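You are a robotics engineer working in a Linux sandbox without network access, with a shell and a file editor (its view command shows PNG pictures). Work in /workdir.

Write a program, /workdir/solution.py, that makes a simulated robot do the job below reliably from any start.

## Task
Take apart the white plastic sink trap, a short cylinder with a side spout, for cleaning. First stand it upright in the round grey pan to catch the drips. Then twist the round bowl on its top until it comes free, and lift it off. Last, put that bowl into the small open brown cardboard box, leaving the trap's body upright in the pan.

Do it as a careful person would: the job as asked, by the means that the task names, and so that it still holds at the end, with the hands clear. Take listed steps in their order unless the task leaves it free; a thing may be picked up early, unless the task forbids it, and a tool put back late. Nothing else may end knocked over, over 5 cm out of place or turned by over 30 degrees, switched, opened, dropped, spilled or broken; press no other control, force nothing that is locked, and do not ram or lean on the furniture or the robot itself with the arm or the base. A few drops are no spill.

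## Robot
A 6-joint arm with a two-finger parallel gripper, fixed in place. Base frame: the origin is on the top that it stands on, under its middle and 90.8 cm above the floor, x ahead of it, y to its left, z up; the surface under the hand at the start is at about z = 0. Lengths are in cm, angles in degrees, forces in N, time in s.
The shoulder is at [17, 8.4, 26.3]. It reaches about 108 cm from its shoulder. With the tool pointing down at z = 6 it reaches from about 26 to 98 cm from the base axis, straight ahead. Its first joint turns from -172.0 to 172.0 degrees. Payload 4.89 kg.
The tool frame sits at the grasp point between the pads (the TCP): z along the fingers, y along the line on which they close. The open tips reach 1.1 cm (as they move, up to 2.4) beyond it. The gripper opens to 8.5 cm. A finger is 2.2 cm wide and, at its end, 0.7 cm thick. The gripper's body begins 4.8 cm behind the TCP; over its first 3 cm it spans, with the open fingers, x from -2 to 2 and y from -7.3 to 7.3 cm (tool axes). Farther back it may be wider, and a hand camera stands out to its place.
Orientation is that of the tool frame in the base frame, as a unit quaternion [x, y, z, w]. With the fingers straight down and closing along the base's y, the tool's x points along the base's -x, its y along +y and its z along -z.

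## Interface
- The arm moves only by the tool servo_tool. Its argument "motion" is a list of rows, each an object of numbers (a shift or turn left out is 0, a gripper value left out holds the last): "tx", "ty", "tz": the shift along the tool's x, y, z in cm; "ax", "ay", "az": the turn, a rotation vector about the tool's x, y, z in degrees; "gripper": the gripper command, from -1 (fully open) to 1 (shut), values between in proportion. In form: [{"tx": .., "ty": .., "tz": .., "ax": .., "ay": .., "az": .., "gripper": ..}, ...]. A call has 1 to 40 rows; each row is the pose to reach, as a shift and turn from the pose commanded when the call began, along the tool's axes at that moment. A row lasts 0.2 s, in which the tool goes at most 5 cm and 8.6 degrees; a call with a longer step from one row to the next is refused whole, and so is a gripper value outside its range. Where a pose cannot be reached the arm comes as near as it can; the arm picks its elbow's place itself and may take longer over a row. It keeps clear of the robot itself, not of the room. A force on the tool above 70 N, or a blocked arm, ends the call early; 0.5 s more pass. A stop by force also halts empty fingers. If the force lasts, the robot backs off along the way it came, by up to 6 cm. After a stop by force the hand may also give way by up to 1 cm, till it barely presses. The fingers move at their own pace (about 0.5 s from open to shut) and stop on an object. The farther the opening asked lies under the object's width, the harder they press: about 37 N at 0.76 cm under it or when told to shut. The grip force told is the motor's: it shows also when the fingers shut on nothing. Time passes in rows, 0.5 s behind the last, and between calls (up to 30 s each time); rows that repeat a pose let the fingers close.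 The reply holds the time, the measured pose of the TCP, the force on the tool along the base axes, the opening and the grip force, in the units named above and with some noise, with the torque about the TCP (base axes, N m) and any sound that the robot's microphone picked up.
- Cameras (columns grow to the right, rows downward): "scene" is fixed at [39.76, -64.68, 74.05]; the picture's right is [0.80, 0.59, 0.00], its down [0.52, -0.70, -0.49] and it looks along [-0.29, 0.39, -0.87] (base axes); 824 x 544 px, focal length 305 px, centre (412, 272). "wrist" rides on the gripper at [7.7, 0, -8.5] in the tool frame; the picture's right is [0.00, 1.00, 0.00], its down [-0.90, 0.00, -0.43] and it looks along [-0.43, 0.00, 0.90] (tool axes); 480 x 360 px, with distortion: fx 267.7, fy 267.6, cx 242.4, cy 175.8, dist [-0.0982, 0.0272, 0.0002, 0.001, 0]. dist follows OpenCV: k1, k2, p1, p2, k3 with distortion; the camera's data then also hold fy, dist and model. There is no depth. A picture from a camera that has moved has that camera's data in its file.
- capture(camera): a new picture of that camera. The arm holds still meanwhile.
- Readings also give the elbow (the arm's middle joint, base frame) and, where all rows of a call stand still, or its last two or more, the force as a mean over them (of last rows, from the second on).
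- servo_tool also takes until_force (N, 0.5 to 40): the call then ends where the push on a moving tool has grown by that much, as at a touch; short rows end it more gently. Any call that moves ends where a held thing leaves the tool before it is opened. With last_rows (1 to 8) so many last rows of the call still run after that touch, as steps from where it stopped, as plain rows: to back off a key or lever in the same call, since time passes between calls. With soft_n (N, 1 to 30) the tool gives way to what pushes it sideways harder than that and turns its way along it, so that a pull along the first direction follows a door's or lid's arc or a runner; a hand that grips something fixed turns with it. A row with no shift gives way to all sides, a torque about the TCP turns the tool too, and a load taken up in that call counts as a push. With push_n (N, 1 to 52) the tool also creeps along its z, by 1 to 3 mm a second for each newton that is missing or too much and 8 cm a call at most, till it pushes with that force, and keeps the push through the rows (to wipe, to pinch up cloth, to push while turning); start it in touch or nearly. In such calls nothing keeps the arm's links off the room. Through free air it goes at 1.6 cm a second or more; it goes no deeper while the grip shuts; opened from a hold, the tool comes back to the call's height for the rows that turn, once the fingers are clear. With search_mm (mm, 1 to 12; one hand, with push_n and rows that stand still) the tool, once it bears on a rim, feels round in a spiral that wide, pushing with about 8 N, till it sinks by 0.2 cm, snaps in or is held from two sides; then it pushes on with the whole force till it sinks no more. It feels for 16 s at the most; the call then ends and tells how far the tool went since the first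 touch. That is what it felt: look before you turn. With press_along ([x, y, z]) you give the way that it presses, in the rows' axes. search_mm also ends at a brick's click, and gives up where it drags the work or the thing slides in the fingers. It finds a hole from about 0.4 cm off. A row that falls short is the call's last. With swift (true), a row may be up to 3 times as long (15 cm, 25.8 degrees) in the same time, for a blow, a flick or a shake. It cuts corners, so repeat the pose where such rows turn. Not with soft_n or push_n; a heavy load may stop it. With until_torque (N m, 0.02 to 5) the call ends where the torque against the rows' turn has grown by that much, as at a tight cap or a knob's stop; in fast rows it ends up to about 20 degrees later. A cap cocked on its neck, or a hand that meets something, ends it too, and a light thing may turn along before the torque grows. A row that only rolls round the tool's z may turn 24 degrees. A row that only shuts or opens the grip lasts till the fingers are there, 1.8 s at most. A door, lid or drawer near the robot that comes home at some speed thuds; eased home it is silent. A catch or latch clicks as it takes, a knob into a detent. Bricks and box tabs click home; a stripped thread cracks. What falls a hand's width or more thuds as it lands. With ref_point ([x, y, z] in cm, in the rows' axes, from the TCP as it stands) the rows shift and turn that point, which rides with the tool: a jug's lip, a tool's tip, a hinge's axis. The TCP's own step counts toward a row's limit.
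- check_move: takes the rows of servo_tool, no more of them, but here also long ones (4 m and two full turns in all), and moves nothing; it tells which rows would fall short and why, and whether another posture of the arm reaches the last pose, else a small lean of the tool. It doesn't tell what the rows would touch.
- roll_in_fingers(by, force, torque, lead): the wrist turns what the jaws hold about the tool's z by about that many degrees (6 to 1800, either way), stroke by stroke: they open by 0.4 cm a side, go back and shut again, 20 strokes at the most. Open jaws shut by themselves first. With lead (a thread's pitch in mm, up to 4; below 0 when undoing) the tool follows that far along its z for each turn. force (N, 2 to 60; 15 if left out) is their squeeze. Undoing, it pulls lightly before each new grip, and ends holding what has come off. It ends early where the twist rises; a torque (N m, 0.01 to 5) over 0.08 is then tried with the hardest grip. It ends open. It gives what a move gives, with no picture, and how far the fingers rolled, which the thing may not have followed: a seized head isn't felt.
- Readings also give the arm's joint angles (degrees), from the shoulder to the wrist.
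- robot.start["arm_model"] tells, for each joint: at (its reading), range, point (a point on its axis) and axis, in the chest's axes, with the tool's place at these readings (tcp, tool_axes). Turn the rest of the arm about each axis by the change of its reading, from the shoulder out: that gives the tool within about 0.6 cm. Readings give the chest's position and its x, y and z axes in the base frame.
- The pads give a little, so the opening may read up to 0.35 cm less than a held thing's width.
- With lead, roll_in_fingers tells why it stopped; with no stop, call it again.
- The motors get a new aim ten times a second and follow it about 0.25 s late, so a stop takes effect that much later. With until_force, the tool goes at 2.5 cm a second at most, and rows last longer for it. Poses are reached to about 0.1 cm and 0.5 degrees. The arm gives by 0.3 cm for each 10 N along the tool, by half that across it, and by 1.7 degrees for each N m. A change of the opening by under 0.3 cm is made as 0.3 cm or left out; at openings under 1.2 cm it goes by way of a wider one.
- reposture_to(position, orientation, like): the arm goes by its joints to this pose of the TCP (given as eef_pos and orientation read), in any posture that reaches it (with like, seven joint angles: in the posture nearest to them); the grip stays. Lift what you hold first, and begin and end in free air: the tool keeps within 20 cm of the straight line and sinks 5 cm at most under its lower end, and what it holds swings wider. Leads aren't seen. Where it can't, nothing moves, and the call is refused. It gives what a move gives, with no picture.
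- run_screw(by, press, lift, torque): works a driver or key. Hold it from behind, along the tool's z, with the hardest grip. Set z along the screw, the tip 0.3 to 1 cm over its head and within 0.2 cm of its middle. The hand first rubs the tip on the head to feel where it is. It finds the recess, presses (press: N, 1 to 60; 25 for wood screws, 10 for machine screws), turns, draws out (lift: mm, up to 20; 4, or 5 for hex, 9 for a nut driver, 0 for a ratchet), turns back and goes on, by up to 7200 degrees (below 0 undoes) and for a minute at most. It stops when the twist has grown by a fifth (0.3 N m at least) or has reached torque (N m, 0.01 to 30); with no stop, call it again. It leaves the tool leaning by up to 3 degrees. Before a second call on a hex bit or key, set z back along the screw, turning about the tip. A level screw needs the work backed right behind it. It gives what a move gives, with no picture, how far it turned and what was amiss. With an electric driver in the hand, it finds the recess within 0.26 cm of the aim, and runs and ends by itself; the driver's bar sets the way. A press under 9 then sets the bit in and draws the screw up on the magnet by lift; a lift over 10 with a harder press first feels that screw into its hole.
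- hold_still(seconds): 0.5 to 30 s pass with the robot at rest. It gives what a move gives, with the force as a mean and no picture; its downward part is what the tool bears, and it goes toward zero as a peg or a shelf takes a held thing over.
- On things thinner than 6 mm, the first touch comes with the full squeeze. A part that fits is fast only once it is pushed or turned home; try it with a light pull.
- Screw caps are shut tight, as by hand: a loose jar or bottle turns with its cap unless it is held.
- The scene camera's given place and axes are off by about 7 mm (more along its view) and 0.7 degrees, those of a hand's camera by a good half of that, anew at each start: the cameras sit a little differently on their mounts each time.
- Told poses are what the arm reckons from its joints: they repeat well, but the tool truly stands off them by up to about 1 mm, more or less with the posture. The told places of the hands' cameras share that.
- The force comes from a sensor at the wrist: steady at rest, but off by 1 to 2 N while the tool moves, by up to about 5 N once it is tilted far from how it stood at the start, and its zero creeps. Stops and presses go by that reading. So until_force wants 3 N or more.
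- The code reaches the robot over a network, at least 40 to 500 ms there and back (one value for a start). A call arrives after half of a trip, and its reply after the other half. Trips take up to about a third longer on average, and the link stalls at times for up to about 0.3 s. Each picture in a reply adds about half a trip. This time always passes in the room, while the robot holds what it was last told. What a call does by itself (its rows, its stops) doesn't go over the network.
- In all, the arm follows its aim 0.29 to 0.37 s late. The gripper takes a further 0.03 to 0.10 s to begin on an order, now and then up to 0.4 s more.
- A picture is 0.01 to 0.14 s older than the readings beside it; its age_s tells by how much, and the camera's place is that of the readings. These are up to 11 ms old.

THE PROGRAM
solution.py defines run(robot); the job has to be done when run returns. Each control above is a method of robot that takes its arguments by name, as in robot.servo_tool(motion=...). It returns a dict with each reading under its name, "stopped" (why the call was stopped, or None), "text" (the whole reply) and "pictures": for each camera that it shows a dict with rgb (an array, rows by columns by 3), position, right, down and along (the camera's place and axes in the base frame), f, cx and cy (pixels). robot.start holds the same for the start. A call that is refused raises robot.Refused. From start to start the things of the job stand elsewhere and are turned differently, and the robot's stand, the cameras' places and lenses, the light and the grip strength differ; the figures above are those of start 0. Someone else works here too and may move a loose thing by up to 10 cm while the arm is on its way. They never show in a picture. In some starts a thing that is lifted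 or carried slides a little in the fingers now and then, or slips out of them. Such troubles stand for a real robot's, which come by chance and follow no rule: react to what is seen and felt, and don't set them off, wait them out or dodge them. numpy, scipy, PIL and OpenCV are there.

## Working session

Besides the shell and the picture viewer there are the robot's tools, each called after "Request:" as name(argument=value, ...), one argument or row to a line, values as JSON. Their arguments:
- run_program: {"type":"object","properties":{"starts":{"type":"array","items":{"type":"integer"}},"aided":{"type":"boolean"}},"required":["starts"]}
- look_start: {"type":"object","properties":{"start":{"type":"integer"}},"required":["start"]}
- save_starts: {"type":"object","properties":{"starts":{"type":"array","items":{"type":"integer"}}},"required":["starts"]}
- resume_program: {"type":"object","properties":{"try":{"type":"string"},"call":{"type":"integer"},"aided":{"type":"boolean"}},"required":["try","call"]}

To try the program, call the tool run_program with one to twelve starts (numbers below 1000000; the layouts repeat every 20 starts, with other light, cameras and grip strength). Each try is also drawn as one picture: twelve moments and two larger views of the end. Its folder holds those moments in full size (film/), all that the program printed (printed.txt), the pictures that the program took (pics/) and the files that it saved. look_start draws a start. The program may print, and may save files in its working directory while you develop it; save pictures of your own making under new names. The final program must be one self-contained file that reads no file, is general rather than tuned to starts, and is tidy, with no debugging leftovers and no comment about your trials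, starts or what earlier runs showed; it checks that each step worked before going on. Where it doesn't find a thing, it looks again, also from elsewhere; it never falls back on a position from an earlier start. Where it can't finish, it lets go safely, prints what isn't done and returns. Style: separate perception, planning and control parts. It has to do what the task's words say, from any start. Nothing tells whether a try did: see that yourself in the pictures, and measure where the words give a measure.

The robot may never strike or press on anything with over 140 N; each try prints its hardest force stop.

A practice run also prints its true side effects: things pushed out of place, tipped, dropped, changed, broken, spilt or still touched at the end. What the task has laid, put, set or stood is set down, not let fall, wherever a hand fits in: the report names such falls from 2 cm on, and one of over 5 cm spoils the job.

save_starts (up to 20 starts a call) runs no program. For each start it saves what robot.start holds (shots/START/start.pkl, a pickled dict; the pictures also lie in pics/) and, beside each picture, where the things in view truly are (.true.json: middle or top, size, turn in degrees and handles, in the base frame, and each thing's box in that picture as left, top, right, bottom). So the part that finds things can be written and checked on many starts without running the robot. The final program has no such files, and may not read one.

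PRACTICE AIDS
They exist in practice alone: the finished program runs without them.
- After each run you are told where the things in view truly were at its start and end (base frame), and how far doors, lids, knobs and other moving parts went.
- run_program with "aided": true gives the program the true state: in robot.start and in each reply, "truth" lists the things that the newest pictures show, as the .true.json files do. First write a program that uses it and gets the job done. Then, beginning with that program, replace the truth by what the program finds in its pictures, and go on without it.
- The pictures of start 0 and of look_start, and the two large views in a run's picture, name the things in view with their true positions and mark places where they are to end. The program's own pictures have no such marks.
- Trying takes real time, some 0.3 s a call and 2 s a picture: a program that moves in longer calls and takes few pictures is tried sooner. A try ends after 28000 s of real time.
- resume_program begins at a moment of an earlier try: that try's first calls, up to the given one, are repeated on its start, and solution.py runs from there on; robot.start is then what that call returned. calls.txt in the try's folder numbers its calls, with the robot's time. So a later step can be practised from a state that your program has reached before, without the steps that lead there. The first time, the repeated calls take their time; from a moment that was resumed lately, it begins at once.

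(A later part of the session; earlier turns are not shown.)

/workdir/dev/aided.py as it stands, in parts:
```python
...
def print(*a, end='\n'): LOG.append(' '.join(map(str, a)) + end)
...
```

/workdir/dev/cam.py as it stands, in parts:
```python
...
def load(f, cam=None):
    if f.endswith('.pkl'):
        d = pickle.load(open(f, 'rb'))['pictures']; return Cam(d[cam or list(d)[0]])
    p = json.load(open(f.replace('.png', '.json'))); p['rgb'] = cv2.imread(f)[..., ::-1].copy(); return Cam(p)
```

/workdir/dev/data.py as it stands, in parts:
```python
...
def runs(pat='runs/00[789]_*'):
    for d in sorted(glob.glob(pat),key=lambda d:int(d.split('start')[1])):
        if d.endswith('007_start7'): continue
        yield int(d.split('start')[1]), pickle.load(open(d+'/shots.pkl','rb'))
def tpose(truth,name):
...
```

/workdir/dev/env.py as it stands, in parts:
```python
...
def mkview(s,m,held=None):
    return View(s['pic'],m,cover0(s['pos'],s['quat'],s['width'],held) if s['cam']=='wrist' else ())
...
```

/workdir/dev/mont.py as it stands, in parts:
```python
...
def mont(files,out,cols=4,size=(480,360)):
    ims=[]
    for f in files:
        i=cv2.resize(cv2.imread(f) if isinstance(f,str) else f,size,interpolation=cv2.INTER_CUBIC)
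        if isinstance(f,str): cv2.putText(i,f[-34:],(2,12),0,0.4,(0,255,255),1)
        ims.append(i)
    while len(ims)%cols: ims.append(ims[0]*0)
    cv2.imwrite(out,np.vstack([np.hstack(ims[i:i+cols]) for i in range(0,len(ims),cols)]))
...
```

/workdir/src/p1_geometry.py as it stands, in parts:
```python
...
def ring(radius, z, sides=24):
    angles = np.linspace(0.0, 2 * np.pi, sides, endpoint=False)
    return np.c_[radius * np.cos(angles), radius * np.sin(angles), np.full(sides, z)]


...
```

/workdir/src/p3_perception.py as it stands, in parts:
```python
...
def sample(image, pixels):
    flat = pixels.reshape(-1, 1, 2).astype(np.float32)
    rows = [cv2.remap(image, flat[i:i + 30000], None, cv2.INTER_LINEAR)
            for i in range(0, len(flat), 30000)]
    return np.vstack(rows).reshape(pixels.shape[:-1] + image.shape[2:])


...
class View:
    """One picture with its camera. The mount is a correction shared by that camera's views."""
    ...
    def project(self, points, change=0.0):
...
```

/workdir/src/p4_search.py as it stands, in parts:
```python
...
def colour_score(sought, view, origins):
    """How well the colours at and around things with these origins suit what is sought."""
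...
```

```bash
cd /workdir && cat src/p3_perception.py src/p4_search.py
```

```text
# ======================================================================================
# Perception
# ======================================================================================

SLIDING = (0, 1)                 # which numbers of Pose.nudged a fit may change
ON_TABLE = (0, 1, 5)
FREE = (0, 1, 2, 3, 4, 5)
MOUNT_ERROR = np.array([0.3, 0.3, 0.4, 0.4, 0.4, 0.4])
EDGE_CONTRAST = 1.6              # Lab units a pixel at which an edge counts half

Match = namedtuple("Match", "score pose")


def sample(image, pixels):
    flat = pixels.reshape(-1, 1, 2).astype(np.float32)
    rows = [cv2.remap(image, flat[i:i + 30000], None, cv2.INTER_LINEAR)
            for i in range(0, len(flat), 30000)]
    return np.vstack(rows).reshape(pixels.shape[:-1] + image.shape[2:])


def saturate(contrast):
    contrast = np.maximum(contrast, 0.0) ** 2
    return contrast / (contrast + EDGE_CONTRAST ** 2)


def ramp(value, low, high):
    return np.clip((value - low) / (high - low), 0.0, 1.0)


class View:
    """One picture with its camera. The mount is a correction shared by that camera's views."""

    def __init__(self, picture, mount, cover=()):
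        self.told = Pose(np.array(picture["position"], float),
                         np.array([picture[k] for k in ("right", "down", "along")], float).T)
        self.mount = mount
        self.focal = np.array([picture["f"], picture.get("fy", picture["f"])])
        self.centre = np.array([picture["cx"], picture["cy"]])
        self.distortion = np.array(picture.get("dist", np.zeros(5)), float)
        rgb = np.asarray(picture["rgb"], np.float32) / 255.0
        self.lab = cv2.GaussianBlur(cv2.cvtColor(rgb, cv2.COLOR_RGB2Lab), (0, 0), 0.9)
        gain = np.float32([1.0, 1.5, 1.5]) / 8
        self.gx = cv2.Sobel(self.lab, cv2.CV_32F, 1, 0) * gain
        self.gy = cv2.Sobel(self.lab, cv2.CV_32F, 0, 1) * gain
        self.open = np.zeros(rgb.shape[:2], np.float32)
        self.open[3:-3, 3:-3] = 1.0
        for corners in cover:
            outline = cv2.convexHull(self.project(corners).astype(np.int32))
            cv2.fillConvexPoly(self.open, outline, 0.0)
        colours = self.lab[self.open > 0][::7]
        greyest = np.argsort(np.hypot(colours[:, 1], colours[:, 2]))[:len(colours) // 3]
        self.bench = np.median(colours[greyest], axis=0)
        self.maps = {}

    def camera(self, change=0.0):
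        shift, turn = np.split(self.mount + change, 2)
        return Pose(self.told.out(shift), self.told.axes @ cv2.Rodrigues(np.radians(turn))[0])

    def project(self, points, change=0.0):
        local = self.camera(change).into(points)
        depth = np.maximum(local[..., 2], 1.0)
        x, y = np.clip(local[..., 0] / depth, -3, 3), np.clip(local[..., 1] / depth, -3, 3)
        k1, k2, p1, p2, k3 = self.distortion
        r2 = x * x + y * y
        radial = 1 + r2 * (k1 + r2 * (k2 + r2 * k3))
        bent = np.stack([x * radial + 2 * p1 * x * y + p2 * (r2 + 2 * x * x),
                         y * radial + 2 * p2 * x * y + p1 * (r2 + 2 * y * y)], -1)
        return bent * self.focal + self.centre

    def scale_at(self, point):
        """Pixels to a centimetre."""
        return self.focal[0] / max(self.camera().into(point)[2], 1.0)

    def contrast(self, gx, gy, normals, bright):
        """How clear an edge with these normals is; a bright thing has to darken along them."""
        nx, ny = normals[..., 0:1], normals[..., 1:2]
        through, along = gx * nx + gy * ny, gy * nx - gx * ny
        if bright:
            return -through[..., 0] - np.abs(along[..., 0])
        return np.linalg.norm(through, axis=-1) - 1.5 * np.linalg.norm(along, axis=-1)

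    def edge_maps(self, bright, slack):
        """For 16 directions of the normal, how clear an edge lies within slack pixels."""
        if (bright, slack) not in self.maps:
            disc = cv2.getStructuringElement(cv2.MORPH_ELLIPSE, (2 * slack + 1, 2 * slack + 1))
            normals = np.float32(ring(1.0, 0.0, 16)[:16 if bright else 8, :2])
            maps = [cv2.dilate(saturate(self.contrast(self.gx, self.gy, normal, bright)), disc)
                    for normal in normals]
            self.maps[bright, slack] = np.float16(maps if bright else 2 * maps)
        return self.maps[bright, slack]

    def trace(self, shape, pose):
        """The shape's seen edge points, their pixels and normals, and their shares of the length."""
        points, tangents = shape.edges(pose.into(self.camera().origin))
        pixels = self.project(pose.out(points))
        run = self.project(pose.out(points + 0.1 * tangents)) - pixels
        length = np.linalg.norm(run, axis=1) + 1e-9
        return points, pixels, np.c_[run[:, 1], -run[:, 0]] / length[:, None], length / length.sum()

    def probe(self, shape, pose, reach):
        """Look across each edge of the shape for the picture's edge, up to reach pixels away."""
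        points, pixels, normals, shares = self.trace(shape, pose)
        offsets = np.arange(-reach - 1, reach + 2)
        spots = pixels[:, None] + offsets[:, None] * normals[:, None]
        profile = self.contrast(sample(self.gx, spots), sample(self.gy, spots), normals[:, None],
                                shape.outline_only)
        before, middle, after = profile[:, :-2], profile[:, 1:-1], profile[:, 2:]
        peaks = np.where((middle >= before) & (middle >= after), np.maximum(middle, 0.0), 0.0)
        best = np.argmax(np.sqrt(peaks) * np.exp(-(offsets[1:-1] / reach) ** 2), axis=1)
        before, middle, after, peak = (a[np.arange(len(best)), best]
                                       for a in (before, middle, after, peaks))
        finer = np.clip(0.5 * (after - before) / (2 * middle - before - after + 1e-6), -0.5, 0.5)
        in_sight = sample(self.open, spots).min(1) > 0.99
        return points, pixels, normals, shares * in_sight, offsets[1:-1][best] + finer, saturate(peak)


def fit(sightings, reaches=(6, 4, 3, 2, 2), mount=None):
    """Move the poses until their shapes' edges lie on those of the pictures.

    A sighting is (shape, pose, freedoms, views). With a mount, that is corrected too, in place.
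    """
    poses = [pose for _, pose, _, _ in sightings]
    starts = np.cumsum([0] + [len(freedoms) for _, _, freedoms, _ in sightings])
    size = starts[-1] + (0 if mount is None else 6)
    steps = 0.01 * np.eye(6)
    for reach in reaches:
        normal, right = np.eye(size) * 0.05, np.zeros(size)
        for i, (shape, _, freedoms, views) in enumerate(sightings):
            for view in views:
                points, pixels, normals, shares, misses, clarity = view.probe(shape, poses[i], reach)
                moved = [view.project(poses[i].nudged(steps[k]).out(points)) for k in freedoms]
                columns = list(range(starts[i], starts[i + 1]))
                if mount is not None:
                    moved += [view.project(poses[i].out(points), step) for step in steps]
                    columns += range(size - 6, size)
                slopes = np.sum((np.array(moved) - pixels) * normals, axis=2) / 0.01
                weights = 60 * shares * clarity / (1 + (2.5 * misses / reach) ** 2)
                normal[np.ix_(columns, columns)] += (slopes * weights) @ slopes.T
                right[columns] += slopes @ (weights * misses)
        if mount is not None:
            normal[-6:, -6:] += np.diag(MOUNT_ERROR ** -2.0)
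            right[-6:] -= mount / MOUNT_ERROR ** 2
        change = np.linalg.solve(normal, right)
        for i, (_, _, freedoms, _) in enumerate(sightings):
            step = np.zeros(6)
            step[list(freedoms)] = change[starts[i]:starts[i + 1]]
            poses[i] = poses[i].nudged(step)
        if mount is not None:
            mount += change[-6:]
    return poses


def edge_score(shape, pose, view, least_seen=0.45):
    """The share of the shape's edges in sight that the picture confirms."""
    _, _, _, shares, misses, clarity = view.probe(shape, pose, 2)
    return np.sum(shares * clarity * np.exp(-(misses / 2.0) ** 2)) / max(shares.sum(), least_seen)


# ---- Searching a picture ----------------------------------------------------------------

WORK_RANGE = (22.0, 102.0)       # distances from the base at which things are looked for
TILE, GRID = 8.0, 0.8


def is_white(inside, around, bench):
    chroma = np.linalg.norm(inside[..., 1:] - bench[1:], axis=-1)
    return ramp(inside[..., 0] / (around[..., 0] + 1.0), 1.1, 1.3) * ramp(chroma, 18.0, 11.0)


def is_steel_grey(inside, around, bench):
    chroma = np.linalg.norm(inside[..., 1:] - bench[1:], axis=-1)
    return (ramp(around[..., 2] - inside[..., 2], -2.0, 1.0) * ramp(chroma, 16.0, 11.0)
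            * ramp(inside[..., 0] / (around[..., 0] + 1.0), 0.55, 0.75))


def is_brown(inside, around, bench):
    warmth = (inside[..., 1:] - bench[1:]) @ [1.0, 0.5]
    return ramp(warmth, 1.0, 4.0) * ramp(inside[..., 0] / (around[..., 0] + 1.0), 1.1, 0.9)


def standing(step, z=0.0):
    """Ways to stand on a surface, as poses over the origin."""
    return [Pose(z * UP, yawed(yaw)) for yaw in np.arange(0.0, 360.0, step)]


# What to look for: the shape, its likely stances, what a fit may change, a colour test with the
# radius and height of a disc of that colour and the radius of a ring clear of the thing, and
# the score from which a close view is believed.
Sought = namedtuple("Sought", "name shape stances freedoms colour disc clear trust")

A_PAN = Sought("pan", PAN, standing(360.0), SLIDING, is_steel_grey, (6.8, PAN_HEIGHT), 12.0, 0.55)
A_BOX = Sought("box", BOX, standing(7.5), ON_TABLE, is_brown, (4.0, BOX_RIM), 14.0, 0.42)
A_TRAP = Sought("trap", TRAP, standing(15.0), ON_TABLE, is_white, (2.4, 7.5), 9.0, 0.7)


def colour_score(sought, view, origins):
    """How well the colours at and around things with these origins suit what is sought."""
    radius, z = sought.disc
    means = []
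    for pattern in (np.r_[ring(radius, z, 12), ring(radius / 2, z, 6)], ring(sought.clear, z / 2, 16)):
        pixels = view.project(origins[:, None] * [1, 1, 0] + pattern)
        weights = sample(view.open, pixels)[..., None]
        means.append(np.sum(sample(view.lab, pixels) * weights, 1) / (weights.sum(1) + 1e-6))
    return sought.colour(*means, view.bench)


def appraise(sought, pose, views):
    return np.mean([edge_score(sought.shape, pose, view) * colour_score(sought, view, pose.origin[None])[0]
                    for view in views])


def rough_matches(sought, view, around, radius):
    """The best place for each stance in each tile of the table top, by edge directions alone."""
    steps = np.arange(-TILE / 2, TILE / 2, GRID)
    shifts = block(steps, steps, [0.0])
    rungs = np.arange(-np.ceil(radius / TILE), np.ceil(radius / TILE) + 1) * TILE
    tiles = block(rungs, rungs, [0.0]) + at_height(around, 0.0)
    distance = np.linalg.norm(tiles, axis=1)
    pixels = view.project(tiles + sought.disc[1] * UP)
    size = np.array(view.open.shape[::-1])
    tiles = tiles[(np.linalg.norm(tiles - at_height(around, 0.0), axis=1) < radius + TILE / 2)
                  & (distance > WORK_RANGE[0]) & (distance < WORK_RANGE[1])
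                  & np.all((pixels > -0.1 * size) & (pixels < 1.1 * size), axis=1)]
    matches = []
    for tile in tiles:
        colour = colour_score(sought, view, tile + shifts)
        likely = shifts[colour > 0.4]
        if not len(likely):
            continue
        slack = int(np.clip(round(0.55 * GRID * view.scale_at(tile + 5 * UP)), 1, 6))
        maps = view.edge_maps(sought.shape.outline_only, slack)
        for stance in sought.stances:
            pose = Pose(tile + stance.origin, stance.axes)
            points, _, normals, shares = view.trace(sought.shape, pose)
            picked = np.searchsorted(np.cumsum(shares), np.linspace(0.005, 0.995, 64))
            turn = np.arctan2(normals[picked, 1], normals[picked, 0]) / (2 * np.pi)
            spots = view.project(pose.out(points[picked]) + likely[:, None])
            u, v = np.moveaxis(np.clip(spots.round().astype(int), 0, size - 1), -1, 0)
            seen = view.open[v, u]
            found = maps[np.round(turn * len(maps)).astype(int) % len(maps), v, u] * seen
            scores = colour[colour > 0.4] * found.sum(1) / np.maximum(seen.sum(1), 40)
            matches.append(Match(scores.max(), Pose(pose.origin + likely[scores.argmax()], pose.axes)))
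    return matches


def distinct(matches, count, gap, angle):
    """The best matches that differ from each other in place or in turn."""
    kept = []
    for match in sorted(matches, key=lambda m: -m.score):
        if len(kept) < count and all(
                apart(match.pose.origin, other.pose.origin) > gap
                or np.trace(match.pose.axes.T @ other.pose.axes) < 1 + 2 * np.cos(np.radians(angle))
                for other in kept):
            kept.append(match)
    return kept


def search(sought, views, around=np.zeros(3), radius=WORK_RANGE[1], guess=None):
    """Matches for the sought thing near a place, best first, judged on all the views together."""
    rough = [match for view in views for match in distinct(rough_matches(sought, view, around, radius), 8, 2.0, 25.0)]
    seeds = [match.pose for match in rough] + ([] if guess is None else [guess])
    poses = [fit([(sought.shape, seed, sought.freedoms, views)])[0] for seed in seeds]
    return distinct([Match(appraise(sought, pose, views), pose) for pose in poses], 4, 4.0, 180.0)
```

```bash
cd /workdir && cat dev/env.py dev/data.py dev/mont.py dev/t2.py dev/lib.py dev/aided.py
```

```text
import sys,glob; sys.path.insert(0,'/workdir/dev')
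for f in sorted(glob.glob('/workdir/src/p*.py')): exec(open(f).read())
from data import *
from mont import mont
np.set_printoptions(linewidth=200,suppress=True)
def cover0(pos,quat,width,held=None):
    T=Pose(np.array(pos,float),Rotation.from_quat(quat).as_matrix()); w=width/2; tip=1.1+1.3*np.sqrt(max(0,1-width/8.55))
    C=[np.r_[block((-1.5,1.5),(s*(w-0.4),s*(w+1.3)),[tip+0.4]),block((-2.0,2.0),(s*(w-0.4),s*(w+3)),[-2.0]),block((-2.4,2.4),(0,s*8),[-5.0])] for s in(-1,1)]
    C+=[np.r_[block((-1.5,1.5),(s*(w-0.4),s*(w+1.3)),[tip+0.4]),block((-2.0,2.0),(s*(w-0.4),s*(w+3)),[-2.0])] for s in(-1,1)]
    C=C[2:]+[np.r_[block((-2.2,2.2),(s*(w-0.6),s*(w+3)),[-2.0]),block((-2.4,2.4),(s*0.5,s*8),[-5.0])] for s in(-1,1)]
    if held is not None: C.append(drum(4.0,-3.2,held))
    return [T.out(c) for c in C]
def mkview(s,m,held=None):
    return View(s['pic'],m,cover0(s['pos'],s['quat'],s['width'],held) if s['cam']=='wrist' else ())
def draw(v,rgb,items,k=1):
    im=cv2.resize(np.ascontiguousarray(rgb[...,::-1]),None,fx=k,fy=k,interpolation=cv2.INTER_CUBIC)
    cs,_=cv2.findContours((v.open<.5).astype(np.uint8),cv2.RETR_LIST,cv2.CHAIN_APPROX_SIMPLE); cv2.drawContours(im,[c*k for c in cs],-1,(0,0,255),1)
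    for sh,p in items:
        for q in v.trace(sh,p)[1]: cv2.circle(im,tuple(np.round((q+.5)*k-.5).astype(int)),1,(0,255,0),-1)
    return im
import pickle,glob,numpy as np
def runs(pat='runs/00[789]_*'):
    for d in sorted(glob.glob(pat),key=lambda d:int(d.split('start')[1])):
        if d.endswith('007_start7'): continue
        yield int(d.split('start')[1]), pickle.load(open(d+'/shots.pkl','rb'))
def tpose(truth,name):
    T={t['name']:t for t in truth}
    u=lambda a: np.array([np.cos(np.radians(a)),np.sin(np.radians(a)),0])
    if name=='box' and 'small open carton' in T:
        t=T['small open carton']; return np.array([*t['centre'][:2],0])-0.8*u(t['yaw']+90),t['yaw']
    if name=='pan' and 'drip pan' in T:
        t=T['drip pan']; return np.array([*t['centre'][:2],0]),t['yaw']
    if name=='trap' and 'bottle trap' in T:
        t=T['bottle trap']; o=np.array([*t['centre'][:2],t['foot_top_z'][0]])-1.95*u(t['yaw'])
        if 'trap bowl' in T and np.hypot(*(o[:2]-T['trap bowl']['centre'][:2]))<0.4: o[:2]=(o[:2]+T['trap bowl']['centre'][:2])/2
        return o,t['yaw']
import sys,cv2,numpy as np
def mont(files,out,cols=4,size=(480,360)):
    ims=[]
    for f in files:
        i=cv2.resize(cv2.imread(f) if isinstance(f,str) else f,size,interpolation=cv2.INTER_CUBIC)
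        if isinstance(f,str): cv2.putText(i,f[-34:],(2,12),0,0.4,(0,255,255),1)
        ims.append(i)
    while len(ims)%cols: ims.append(ims[0]*0)
    cv2.imwrite(out,np.vstack([np.hstack(ims[i:i+cols]) for i in range(0,len(ims),cols)]))
if __name__=='__main__':
    cols=int(sys.argv[2]); w=int(sys.argv[3])
    mont(sys.argv[4:],sys.argv[1],cols,(w,w*3//4))
exec(open('dev/env.py').read())
import time
ST=[int(x) for x in sys.argv[1:]]
for st,S in runs():
    if st not in ST: continue
    s0=pickle.load(open(f'shots/{st}/start.pkl','rb'))
    V={'sc0':View(s0['pictures']['scene'],np.zeros(6)),'sur':mkview(S[0],np.zeros(6))}
    out=f'{st:2d}'
    for n,so in(('box',A_BOX),('pan',A_PAN),('trap',A_TRAP)):
        ss=[s for s in S if s['tag']==n]; o,yaw=tpose(ss[0]['truth'],n); V['close']=mkview(ss[1],np.zeros(6))
        out+=f'\n   {n:4s}'
        for k,v in V.items():
            t=time.time(); M=search(so,[v]) if k!='close' else search(so,[v],o+[3,-4,0],14)
            ok=[apart(m.pose.origin,o)<3 for m in M]
            tr=[m for m,x in zip(M,ok) if x]; fa=[m.score for m,x in zip(M,ok) if not x]
            out+=f" | {k} "+(f"{tr[0].score:.2f} e{apart(tr[0].pose.origin,o):.1f} y{wrap(tr[0].pose.yaw-yaw) if n!='pan' else 0:4.0f}" if tr else 'none           ')+f" F{max(fa+[0]):.2f} {time.time()-t:.1f}s"
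    print(out,flush=True)
import pickle, json
import numpy as np
from scipy.spatial.transform import Rotation as Rot
FLIP = Rot.from_matrix(np.diag([-1., 1, -1]))
def wrap(a): return (a + 180) % 360 - 180
def unit(a): return np.array([np.cos(np.radians(a)), np.sin(np.radians(a))])
def attitude(heading, lean=0.0):
    return Rot.from_euler('ZY', [heading, -lean], degrees=True) * FLIP
def swing(xy):
    x, y = xy[0] - 6, xy[1]
    return np.degrees(np.arctan2(y, x) - np.arcsin(13.4 / np.hypot(x, y)))
def truth(r, name):
    for x in r['truth']:
        if x['name'] == name: return x
def show(r, names=('bottle trap','trap bowl','drip pan','small open carton')):
    print('      ', ' | '.join(f"{n[-5:]} {t['centre']} {t['yaw']} {t['tilt']}" for n in names for t in [truth(r, n)] if t))
class Arm:
    def __init__(s, robot):
        s.r = robot; s.last = robot.start; s.shots = []
    @property
    def pos(s): return np.array(s.last['eef_pos'], float)
    @property
    def rot(s): return Rot.from_quat(s.last['orientation'])
    def angles(s):
        h, l, _ = (s.rot * FLIP.inv()).as_euler('ZYX', degrees=True)
        j = s.last['joint angles']; g = j[0] - j[6]
        return g + wrap(h - g), -l
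    def move(s, p, heading=None, lean=0.0, step=4.0, tol=None, **kw):
        p = np.asarray(p, float)
        h0, l0 = s.angles(); p0 = s.pos
        heading = h0 if heading is None else heading
        n = max(1, int(np.ceil(max(np.linalg.norm(p - p0) / step, np.hypot(heading - h0, lean - l0) / 7.5))))
        T = np.arange(1, n + 1) / n
        per = 20 if abs(heading - h0) > 150 else 40
        for k in range(0, n, per):
            inv = s.rot.inv(); here = s.pos
            rows = [dict(zip(('tx','ty','tz','ax','ay','az'), map(float, np.r_[inv.apply(p0 + t * (p - p0) - here), (inv * attitude(h0 + t * (heading - h0), l0 + t * (lean - l0))).as_rotvec(degrees=True)]))) for t in T[k:k + per]]
            s.last = s.r.servo_tool(motion=rows, **kw)
            if s.last['stopped']: break
        if tol and not s.last['stopped'] and np.linalg.norm(p - s.pos) > tol:
            s.move(p, heading, lean, step)
        if s.last['stopped'] or np.linalg.norm(p - s.pos) > 0.3: s.log(f'move {np.round(p,1)}')
        return s.last
    def grip(s, g):
        s.last = s.r.servo_tool(motion=[{'gripper': g}])
    def log(s, tag):
        l = s.last
        print(tag, l['time'], l['eef_pos'], np.round(s.angles(), 1), 'F', l['force'], 'T', l['ft_torque'], 'w', l['grip_width'], l['finger_force'], l['stopped'] or '', [x for x in l['text'].split('\n') if 'sound' in x or 'hear' in x] or '')
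    def snap(s, tag, cam='wrist'):
        r = s.r.capture(camera=cam)
        s.shots.append(dict(tag=tag, cam=cam, pic=r['pictures'][cam], truth=r['truth'], pos=s.pos, quat=s.last['orientation'], width=s.last['grip_width']))
        return r
    def look(s, target, dist, heading, lean, tag):
        R = attitude(heading, lean)
        cam = np.asarray(target, float) - dist * R.apply([-0.34, 0, 0.94])
        s.move(cam - R.apply([7.7, 0, -8.5]), heading, lean)
        return s.snap(tag)
import pickle, json
import numpy as np
from scipy.spatial.transform import Rotation as Rot
LOG = []
def print(*a, end='\n'): LOG.append(' '.join(map(str, a)) + end)
FLIP = Rot.from_matrix(np.diag([-1., 1, -1]))
def wrap(a): return (a + 180) % 360 - 180
def unit(a): return np.array([np.cos(np.radians(a)), np.sin(np.radians(a))])
def attitude(heading, lean=0.0):
    return Rot.from_euler('ZY', [heading, -lean], degrees=True) * FLIP
def swing(xy):
    x, y = xy[0] - 6, xy[1]
    return np.degrees(np.arctan2(y, x) - np.arcsin(13.4 / np.hypot(x, y)))
def truth(r, name):
    for x in r['truth']:
        if x['name'] == name: return x
def show(r, names=('bottle trap','trap bowl','drip pan','small open carton')):
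    print('      ', ' | '.join(f"{n[-5:]} {t['centre']} {t['yaw']} {t['tilt']}" for n in names for t in [truth(r, n)] if t))
class Arm:
    def __init__(s, robot):
        s.r = robot; s.last = robot.start; s.shots = []
    @property
    def pos(s): return np.array(s.last['eef_pos'], float)
    @property
    def rot(s): return Rot.from_quat(s.last['orientation'])
    def angles(s):
        h, l, _ = (s.rot * FLIP.inv()).as_euler('ZYX', degrees=True)
        j = s.last['joint angles']; g = j[0] - j[6]
        return g + wrap(h - g), -l
    def move(s, p, heading=None, lean=0.0, step=4.0, tol=None, **kw):
        p = np.asarray(p, float)
        h0, l0 = s.angles(); p0 = s.pos
        heading = h0 if heading is None else heading
        n = max(1, int(np.ceil(max(np.linalg.norm(p - p0) / step, np.hypot(heading - h0, lean - l0) / 7.5))))
        T = np.arange(1, n + 1) / n
        per = 20 if abs(heading - h0) > 150 else 40
        for k in range(0, n, per):
            inv = s.rot.inv(); here = s.pos
            rows = [dict(zip(('tx','ty','tz','ax','ay','az'), map(float, np.r_[inv.apply(p0 + t * (p - p0) - here), (inv * attitude(h0 + t * (heading - h0), l0 + t * (lean - l0))).as_rotvec(degrees=True)]))) for t in T[k:k + per]]
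            s.last = s.r.servo_tool(motion=rows, **kw)
            if s.last['stopped']: break
        if tol and not s.last['stopped'] and np.linalg.norm(p - s.pos) > tol:
            s.move(p, heading, lean, step)
        if s.last['stopped'] or np.linalg.norm(p - s.pos) > 0.3: s.log(f'move {np.round(p,1)}')
        return s.last
    def grip(s, g):
        s.last = s.r.servo_tool(motion=[{'gripper': g}])
    def log(s, tag):
        l = s.last
        print(tag, l['time'], l['eef_pos'], np.round(s.angles(), 1), 'F', l['force'], 'T', l['ft_torque'], 'w', l['grip_width'], l['finger_force'], l['stopped'] or '', [x for x in l['text'].split('\n') if 'sound' in x or 'hear' in x] or '')
    def snap(s, tag, cam='wrist'):
        r = s.r.capture(camera=cam)
        s.shots.append(dict(tag=tag, cam=cam, pic=r['pictures'][cam], truth=r['truth'], pos=s.pos, quat=s.last['orientation'], width=s.last['grip_width']))
        return r
    def look(s, target, dist, heading, lean, tag):
        R = attitude(heading, lean)
        cam = np.asarray(target, float) - dist * R.apply([-0.34, 0, 0.94])
        s.move(cam - R.apply([7.7, 0, -8.5]), heading, lean)
        return s.snap(tag)
def run(robot):
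    a = Arm(robot)
    try: job(robot, a)
    finally:
        pickle.dump(a.shots, open('shots.pkl', 'wb')); open('log.txt', 'w').write(''.join(LOG))
def job(robot, a):
    known = {}
    def upd(r):
        for t in r['truth']: known[t['name']] = t
    C = lambda n: np.array(known[n]['centre'])
    def boxpose():
        t = known['small open carton']; return C('small open carton')[:2] - 0.8 * unit(t['yaw'] + 90), t['yaw']
    upd(robot.start)
    mid = (C('drip pan') + C('trap bowl') + C('small open carton'))[:2] / 3
    az = np.degrees(np.arctan2(mid[1], mid[0]))
    a.move([*(55 * unit(az)), 42], az, -10); upd(a.snap('survey')); upd(a.snap('survey', 'scene'))
    b, yaw = boxpose(); j = swing(b)
    for dh, d in ((90, 30), (0, 34), (-90, 30)): upd(a.look([*b, 7], d, j + dh, 0, 'box'))
    p = C('drip pan'); j = swing(p)
    for dh, d in ((-60, 28), (60, 28)): upd(a.look([*p[:2], 5], d, j + dh, 0, 'pan'))
    p = C('trap bowl'); j = swing(p)
    for dh, d in ((-90, 24), (0, 30), (90, 24)): upd(a.look([*p[:2], 8], d, j + dh, 0, 'trap'))
    for attempt in range(3):
        for k in range(3):
            p = C('trap bowl'); j = swing(p)
            a.move([*p[:2], 15], j, tol=0.1); upd(a.snap('pregrasp'))
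            if np.linalg.norm(p - C('trap bowl')) < 0.3: break
            print('TRAP MOVED', p, C('trap bowl'))
        a.move([*p[:2], p[2] - 0.5], j, step=1.5, until_force=8)
        a.last = robot.hold_still(seconds=0.5); a.log('pre')
        a.grip(1); a.log('grip')
        a.move([*p[:2], 14.5], j, step=2)
        a.last = robot.hold_still(seconds=0.5); a.log('lifted')
        spout = known['bottle trap']['yaw']
        for k in range(3):
            if a.last['grip_width'] < 6: break
            pan = C('drip pan')
            q = pan[:2] - 2.0 * unit(spout)
            a.move([*q, 14.5], j, tol=0.1); r = a.snap('overpan'); upd(r); show(r)
            if np.linalg.norm(pan - C('drip pan')) < 0.3: break
            print('PAN MOVED', pan, C('drip pan'))
        if a.last['grip_width'] > 6: break
        print('LOST TRAP'); a.grip(-1); a.move([*a.pos[:2], 28], j); r = a.snap('lost', 'scene'); upd(r); show(r)
        p = C('trap bowl'); j = swing(p)
        for dh, d in ((-90, 28), (0, 32), (90, 28)): upd(a.look([*p[:2], 6], d, j + dh, 0, 'lost'))
        if known['bottle trap']['tilt'] > 5: print('TIPPED'); return
    a.move([*q, 6.5], j, step=0.5, until_force=4); a.log('down')
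    a.last = robot.servo_tool(motion=[{}] * 12, push_n=52); a.log('push')
    for i in range(10):
        a.last = robot.servo_tool(motion=[{'az': -4 * (k + 1)} for k in range(3)], push_n=52); print(f"T {a.last['ft_torque'][2]} F {a.last['force'][2]}", end='; ')
        if abs(a.last['ft_torque'][2]) < 0.18: break
    a.log('loose'); show(a.snap('loose'))
    turned = 0
    for stroke, depth in ((300, 9.2), (240, 10.2)):
        a.last = robot.servo_tool(motion=[{'tz': -a.last['force'][2] / 19}])
        a.grip(-1)
        j = swing(q)
        a.move([*q, 15], j); r = a.snap('inpan'); upd(r); show(r)
        q = C('trap bowl')[:2]
        a.move([*q, depth], j - 160, tol=0.1)
        a.grip(1)
        a.last = robot.servo_tool(motion=[{}] * 4 + [{'az': -15 * (k + 1)} for k in range(stroke // 15)], push_n=15); a.log('stroke')
    a.move([*q, a.pos[2] + 1.0], step=0.5); a.last = robot.hold_still(seconds=0.5); a.log('lift0')
    a.move([*q, 13], step=1); a.last = robot.hold_still(seconds=0.5); a.log('lift1')
    r = a.snap('lifted'); upd(r); show(r)
    a.move([*q, 20])
    for k in range(3):
        if a.last['grip_width'] < 6: break
        b, yaw = boxpose(); j = swing(b); h = j + np.clip(wrap(yaw - j), -172, 172)
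        t = b - 0.35 * unit(yaw) - 0.5 * unit(yaw + 90)
        a.move([*t, 19], h, tol=0.1); r = a.snap('overbox'); upd(r); show(r)
        if np.linalg.norm(b - boxpose()[0]) < 0.3: break
        print('BOX MOVED', b, boxpose())
    if a.last['grip_width'] < 6:
        print('LOST BOWL'); a.grip(-1); a.move([*a.pos[:2], 28]); r = a.snap('lost', 'scene'); upd(r); show(r); p = C('trap bowl'); j = swing(p)
        for dh, d in ((-90, 28), (0, 32), (90, 28)): upd(a.look([*p[:2], 4], d, j + dh, 0, 'lost'))
        return
    a.move([*t, 3.8], h, step=0.5, until_force=3); a.log('placed'); a.snap('placed', 'scene')
    a.grip(-0.8); a.log('open')
    a.move([*t, 22], h, step=2); show(a.snap('end'))
    a.look([*q, 6], 26, swing(q), 0, 'body')
```

```bash
cd /workdir && cat > dev/t3.py <<'EOF'
exec(open('dev/env.py').read())
ims=[]
for st,S in runs():
    out=f'{st:2d}'
    ss=[s for s in S if s['tag']=='box']; o,yaw=tpose(ss[0]['truth'],'box')
    s0=pickle.load(open(f'shots/{st}/start.pkl','rb'))
    for v in [mkview(s,np.zeros(6)) for s in ss]+[View(s0['pictures']['scene'],np.zeros(6))]:
        radius,z=A_BOX.disc; means=[]
        for pattern in (np.r_[ring(radius, z, 12), ring(radius / 2, z, 6)], ring(A_BOX.clear, z / 2, 16)):
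            px=v.project(o+pattern); w=sample(v.open,px)[:,None]; means.append((sample(v.lab,px)*w).sum(0)/w.sum())
        out+=f' | in {means[0].round(0)} ar {means[1].round(0)} b {v.bench.round(0)} c{colour_score(A_BOX,v,o[None])[0]:.1f}'.replace('.','',9)
    print(out)
    if st in(4,19,9,2): ims+= [s['pic']['rgb'][...,::-1] for s in ss]
mont(ims,'/tmp/m.png',3)
EOF
OMP_NUM_THREADS=1 python dev/t3.py
```

```text
 0 | in [22  2  8] ar [40 -1  3] b [35 -1  2] c1.0 | in [18  1  4] ar [46 -1  4] b [40 -1  2] c0.8 | in [23  1  5] ar [53 -1  3] b [43 -1  2] c0.9 | in [47  7 19] ar [67 -1  7] b [66 -1  4] c1.0
 1 | in [23  1  2] ar [49 -2 -8] b [42 -1 -5] c1.0 | in [30  1  2] ar [50 -2 -7] b [43 -1 -2] c1.0 | in [27  1  1] ar [46 -1 -7] b [38 -1 -5] c1.0 | in [18  2  4] ar [38 -1 -4] b [36 -0 -2] c1.0
 2 | in [35  3 10] ar [71 -1  3] b [91 -1  0] c1.0 | in [25  3  9] ar [68 -1  2] b [69 -1  1] c1.0 | in [30  2  7] ar [73 -1  3] b [93 -1  0] c1.0 | in [26  5 11] ar [61  0  3] b [53 -0  3] c1.0
 3 | in [25  2  5] ar [47 -1 -0] b [42 -1 -0] c1.0 | in [25  2  4] ar [48 -1 -1] b [43 -1 -0] c1.0 | in [18  2  4] ar [53 -1 -0] b [44 -1 -0] c1.0 | in [19  1  4] ar [42 -3 -2] b [35 -2 -2] c1.0
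 4 | in [28 -0  3] ar [49 -4 -6] b [43 -3 -5] c1.0 | in [26 -0  3] ar [46 -3 -5] b [42 -1  3] c0.0 | in [23 -1 -1] ar [48 -3 -5] b [36 -3 -4] c0.9 | in [25  3  8] ar [37 -2 -0] b [40 -2 -1] c1.0
 5 | in [25  2  6] ar [54 -1  4] b [52 -3  1] c1.0 | in [29  2  7] ar [53 -1  4] b [52 -3  0] c1.0 | in [22  1  6] ar [47 -1  4] b [52 -3  0] c1.0 | in [24  3 11] ar [38  0  6] b [39 -1  1] c1.0
 6 | in [25  3  7] ar [51 -1  0] b [50 -1  0] c1.0 | in [27  3  6] ar [48 -1  1] b [48 -1 -0] c1.0 | in [26  2  5] ar [48 -0  1] b [47 -1 -0] c1.0 | in [22  4  8] ar [42 -0  3] b [44  0  3] c1.0
 7 | in [24  3  5] ar [50  3  6] b [49 -0 -0] c1.0 | in [22  2  5] ar [46  2  5] b [48 -0 -1] c1.0 | in [23  3  5] ar [48  2  3] b [51 -0 -0] c1.0 | in [12  1  3] ar [33  1  3] b [32 -0 -1] c0.9
 8 | in [25  2  8] ar [45 -1  6] b [44 -2  2] c1.0 | in [21  1  7] ar [43  0  7] b [44 -3  1] c1.0 | in [15  1  4] ar [46 -1  6] b [48 -3  1] c1.0 | in [31  2 11] ar [38 -1  4] b [36 -3 -0] c1.0
 9 | in [19  1  4] ar [46 -1  2] b [43 -2 -1] c1.0 | in [30  2  8] ar [49 -1  2] b [48 -3 -1] c1.0 | in [18  1  2] ar [40 -0  3] b [41 -2 -1] c1.0 | in [25  2  7] ar [50 -1  3] b [45 -2 -3] c1.0
10 | in [22  2  6] ar [47  1  5] b [46 -1  1] c1.0 | in [28  2  6] ar [45  1  4] b [46 -1  1] c1.0 | in [20  2  5] ar [43  1  4] b [46 -1  1] c1.0 | in [17  2  6] ar [36 -0  2] b [40 -2 -1] c1.0
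11 | in [24  2  6] ar [47  0  3] b [47 -1  0] c1.0 | in [21  2  6] ar [45 -0  2] b [46 -1  0] c1.0 | in [21  1  4] ar [43 -1  1] b [43 -1  0] c1.0 | in [27  4 10] ar [45  0  6] b [45 -1  2] c1.0
12 | in [24  2  5] ar [49 -2 -0] b [41 -1 -1] c1.0 | in [29  2  5] ar [54 -2 -1] b [44 -2 -1] c1.0 | in [29  1  4] ar [55 -1  1] b [55 -2 -1] c1.0 | in [28  2  5] ar [52 -1 -3] b [53 -1 -2] c1.0
13 | in [22  1  3] ar [43 -1 -2] b [41 -2 -3] c1.0 | in [24  1  2] ar [42 -2 -4] b [40 -2 -3] c1.0 | in [17  1  2] ar [45 -2 -4] b [41 -2 -3] c1.0 | in [19  2  5] ar [39 -1 -1] b [36 -1 -2] c1.0
14 | in [23  3  8] ar [47  1  8] b [45 -1  4] c1.0 | in [25  2  7] ar [48  0  6] b [49 -1  3] c1.0 | in [33  2  7] ar [49 -0  6] b [48 -1  3] c1.0 | in [17  2  7] ar [39 -0  4] b [38 -2 -0] c1.0
15 | in [27  2  8] ar [50  0  6] b [49 -2  1] c1.0 | in [22  1  4] ar [45 -0  4] b [45 -2  0] c1.0 | in [18  1  4] ar [45 -1  3] b [47 -2  0] c1.0 | in [32  4 13] ar [50  1  9] b [45 -1  2] c1.0
16 | in [31  3  8] ar [60 -1  1] b [55 -1 -0] c1.0 | in [26  2  5] ar [60 -1 -1] b [57 -1  0] c1.0 | in [30  3  6] ar [70 -1  1] b [68 -0 -0] c1.0 | in [28  4  8] ar [51 -1 -3] b [46 -1 -2] c1.0
17 | in [25  2  7] ar [54 -2  2] b [47 -2  2] c1.0 | in [34  2  8] ar [59 -2  2] b [61 -2  1] c1.0 | in [35  2  6] ar [60 -1  3] b [57 -2  1] c1.0 | in [21  2  8] ar [44 -2  5] b [37 -1  2] c1.0
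18 | in [29  1  6] ar [51 -3 -0] b [45 -3 -1] c1.0 | in [21  1  3] ar [42 -3 -1] b [39 -3 -1] c1.0 | in [24  1  3] ar [51 -3 -1] b [42 -3 -1] c1.0 | in [29  3  9] ar [46 -2  1] b [48 -2  1] c1.0
19 | in [24  1  5] ar [47 -0  3] b [47 -2 -0] c1.0 | in [20  2  6] ar [45 -0  2] b [46 -2 -0] c1.0 | in [25  2  5] ar [46 -1  2] b [47 -2 -0] c1.0 | in [14  2  4] ar [34 -1  0] b [36 -1 -1] c1.0
```

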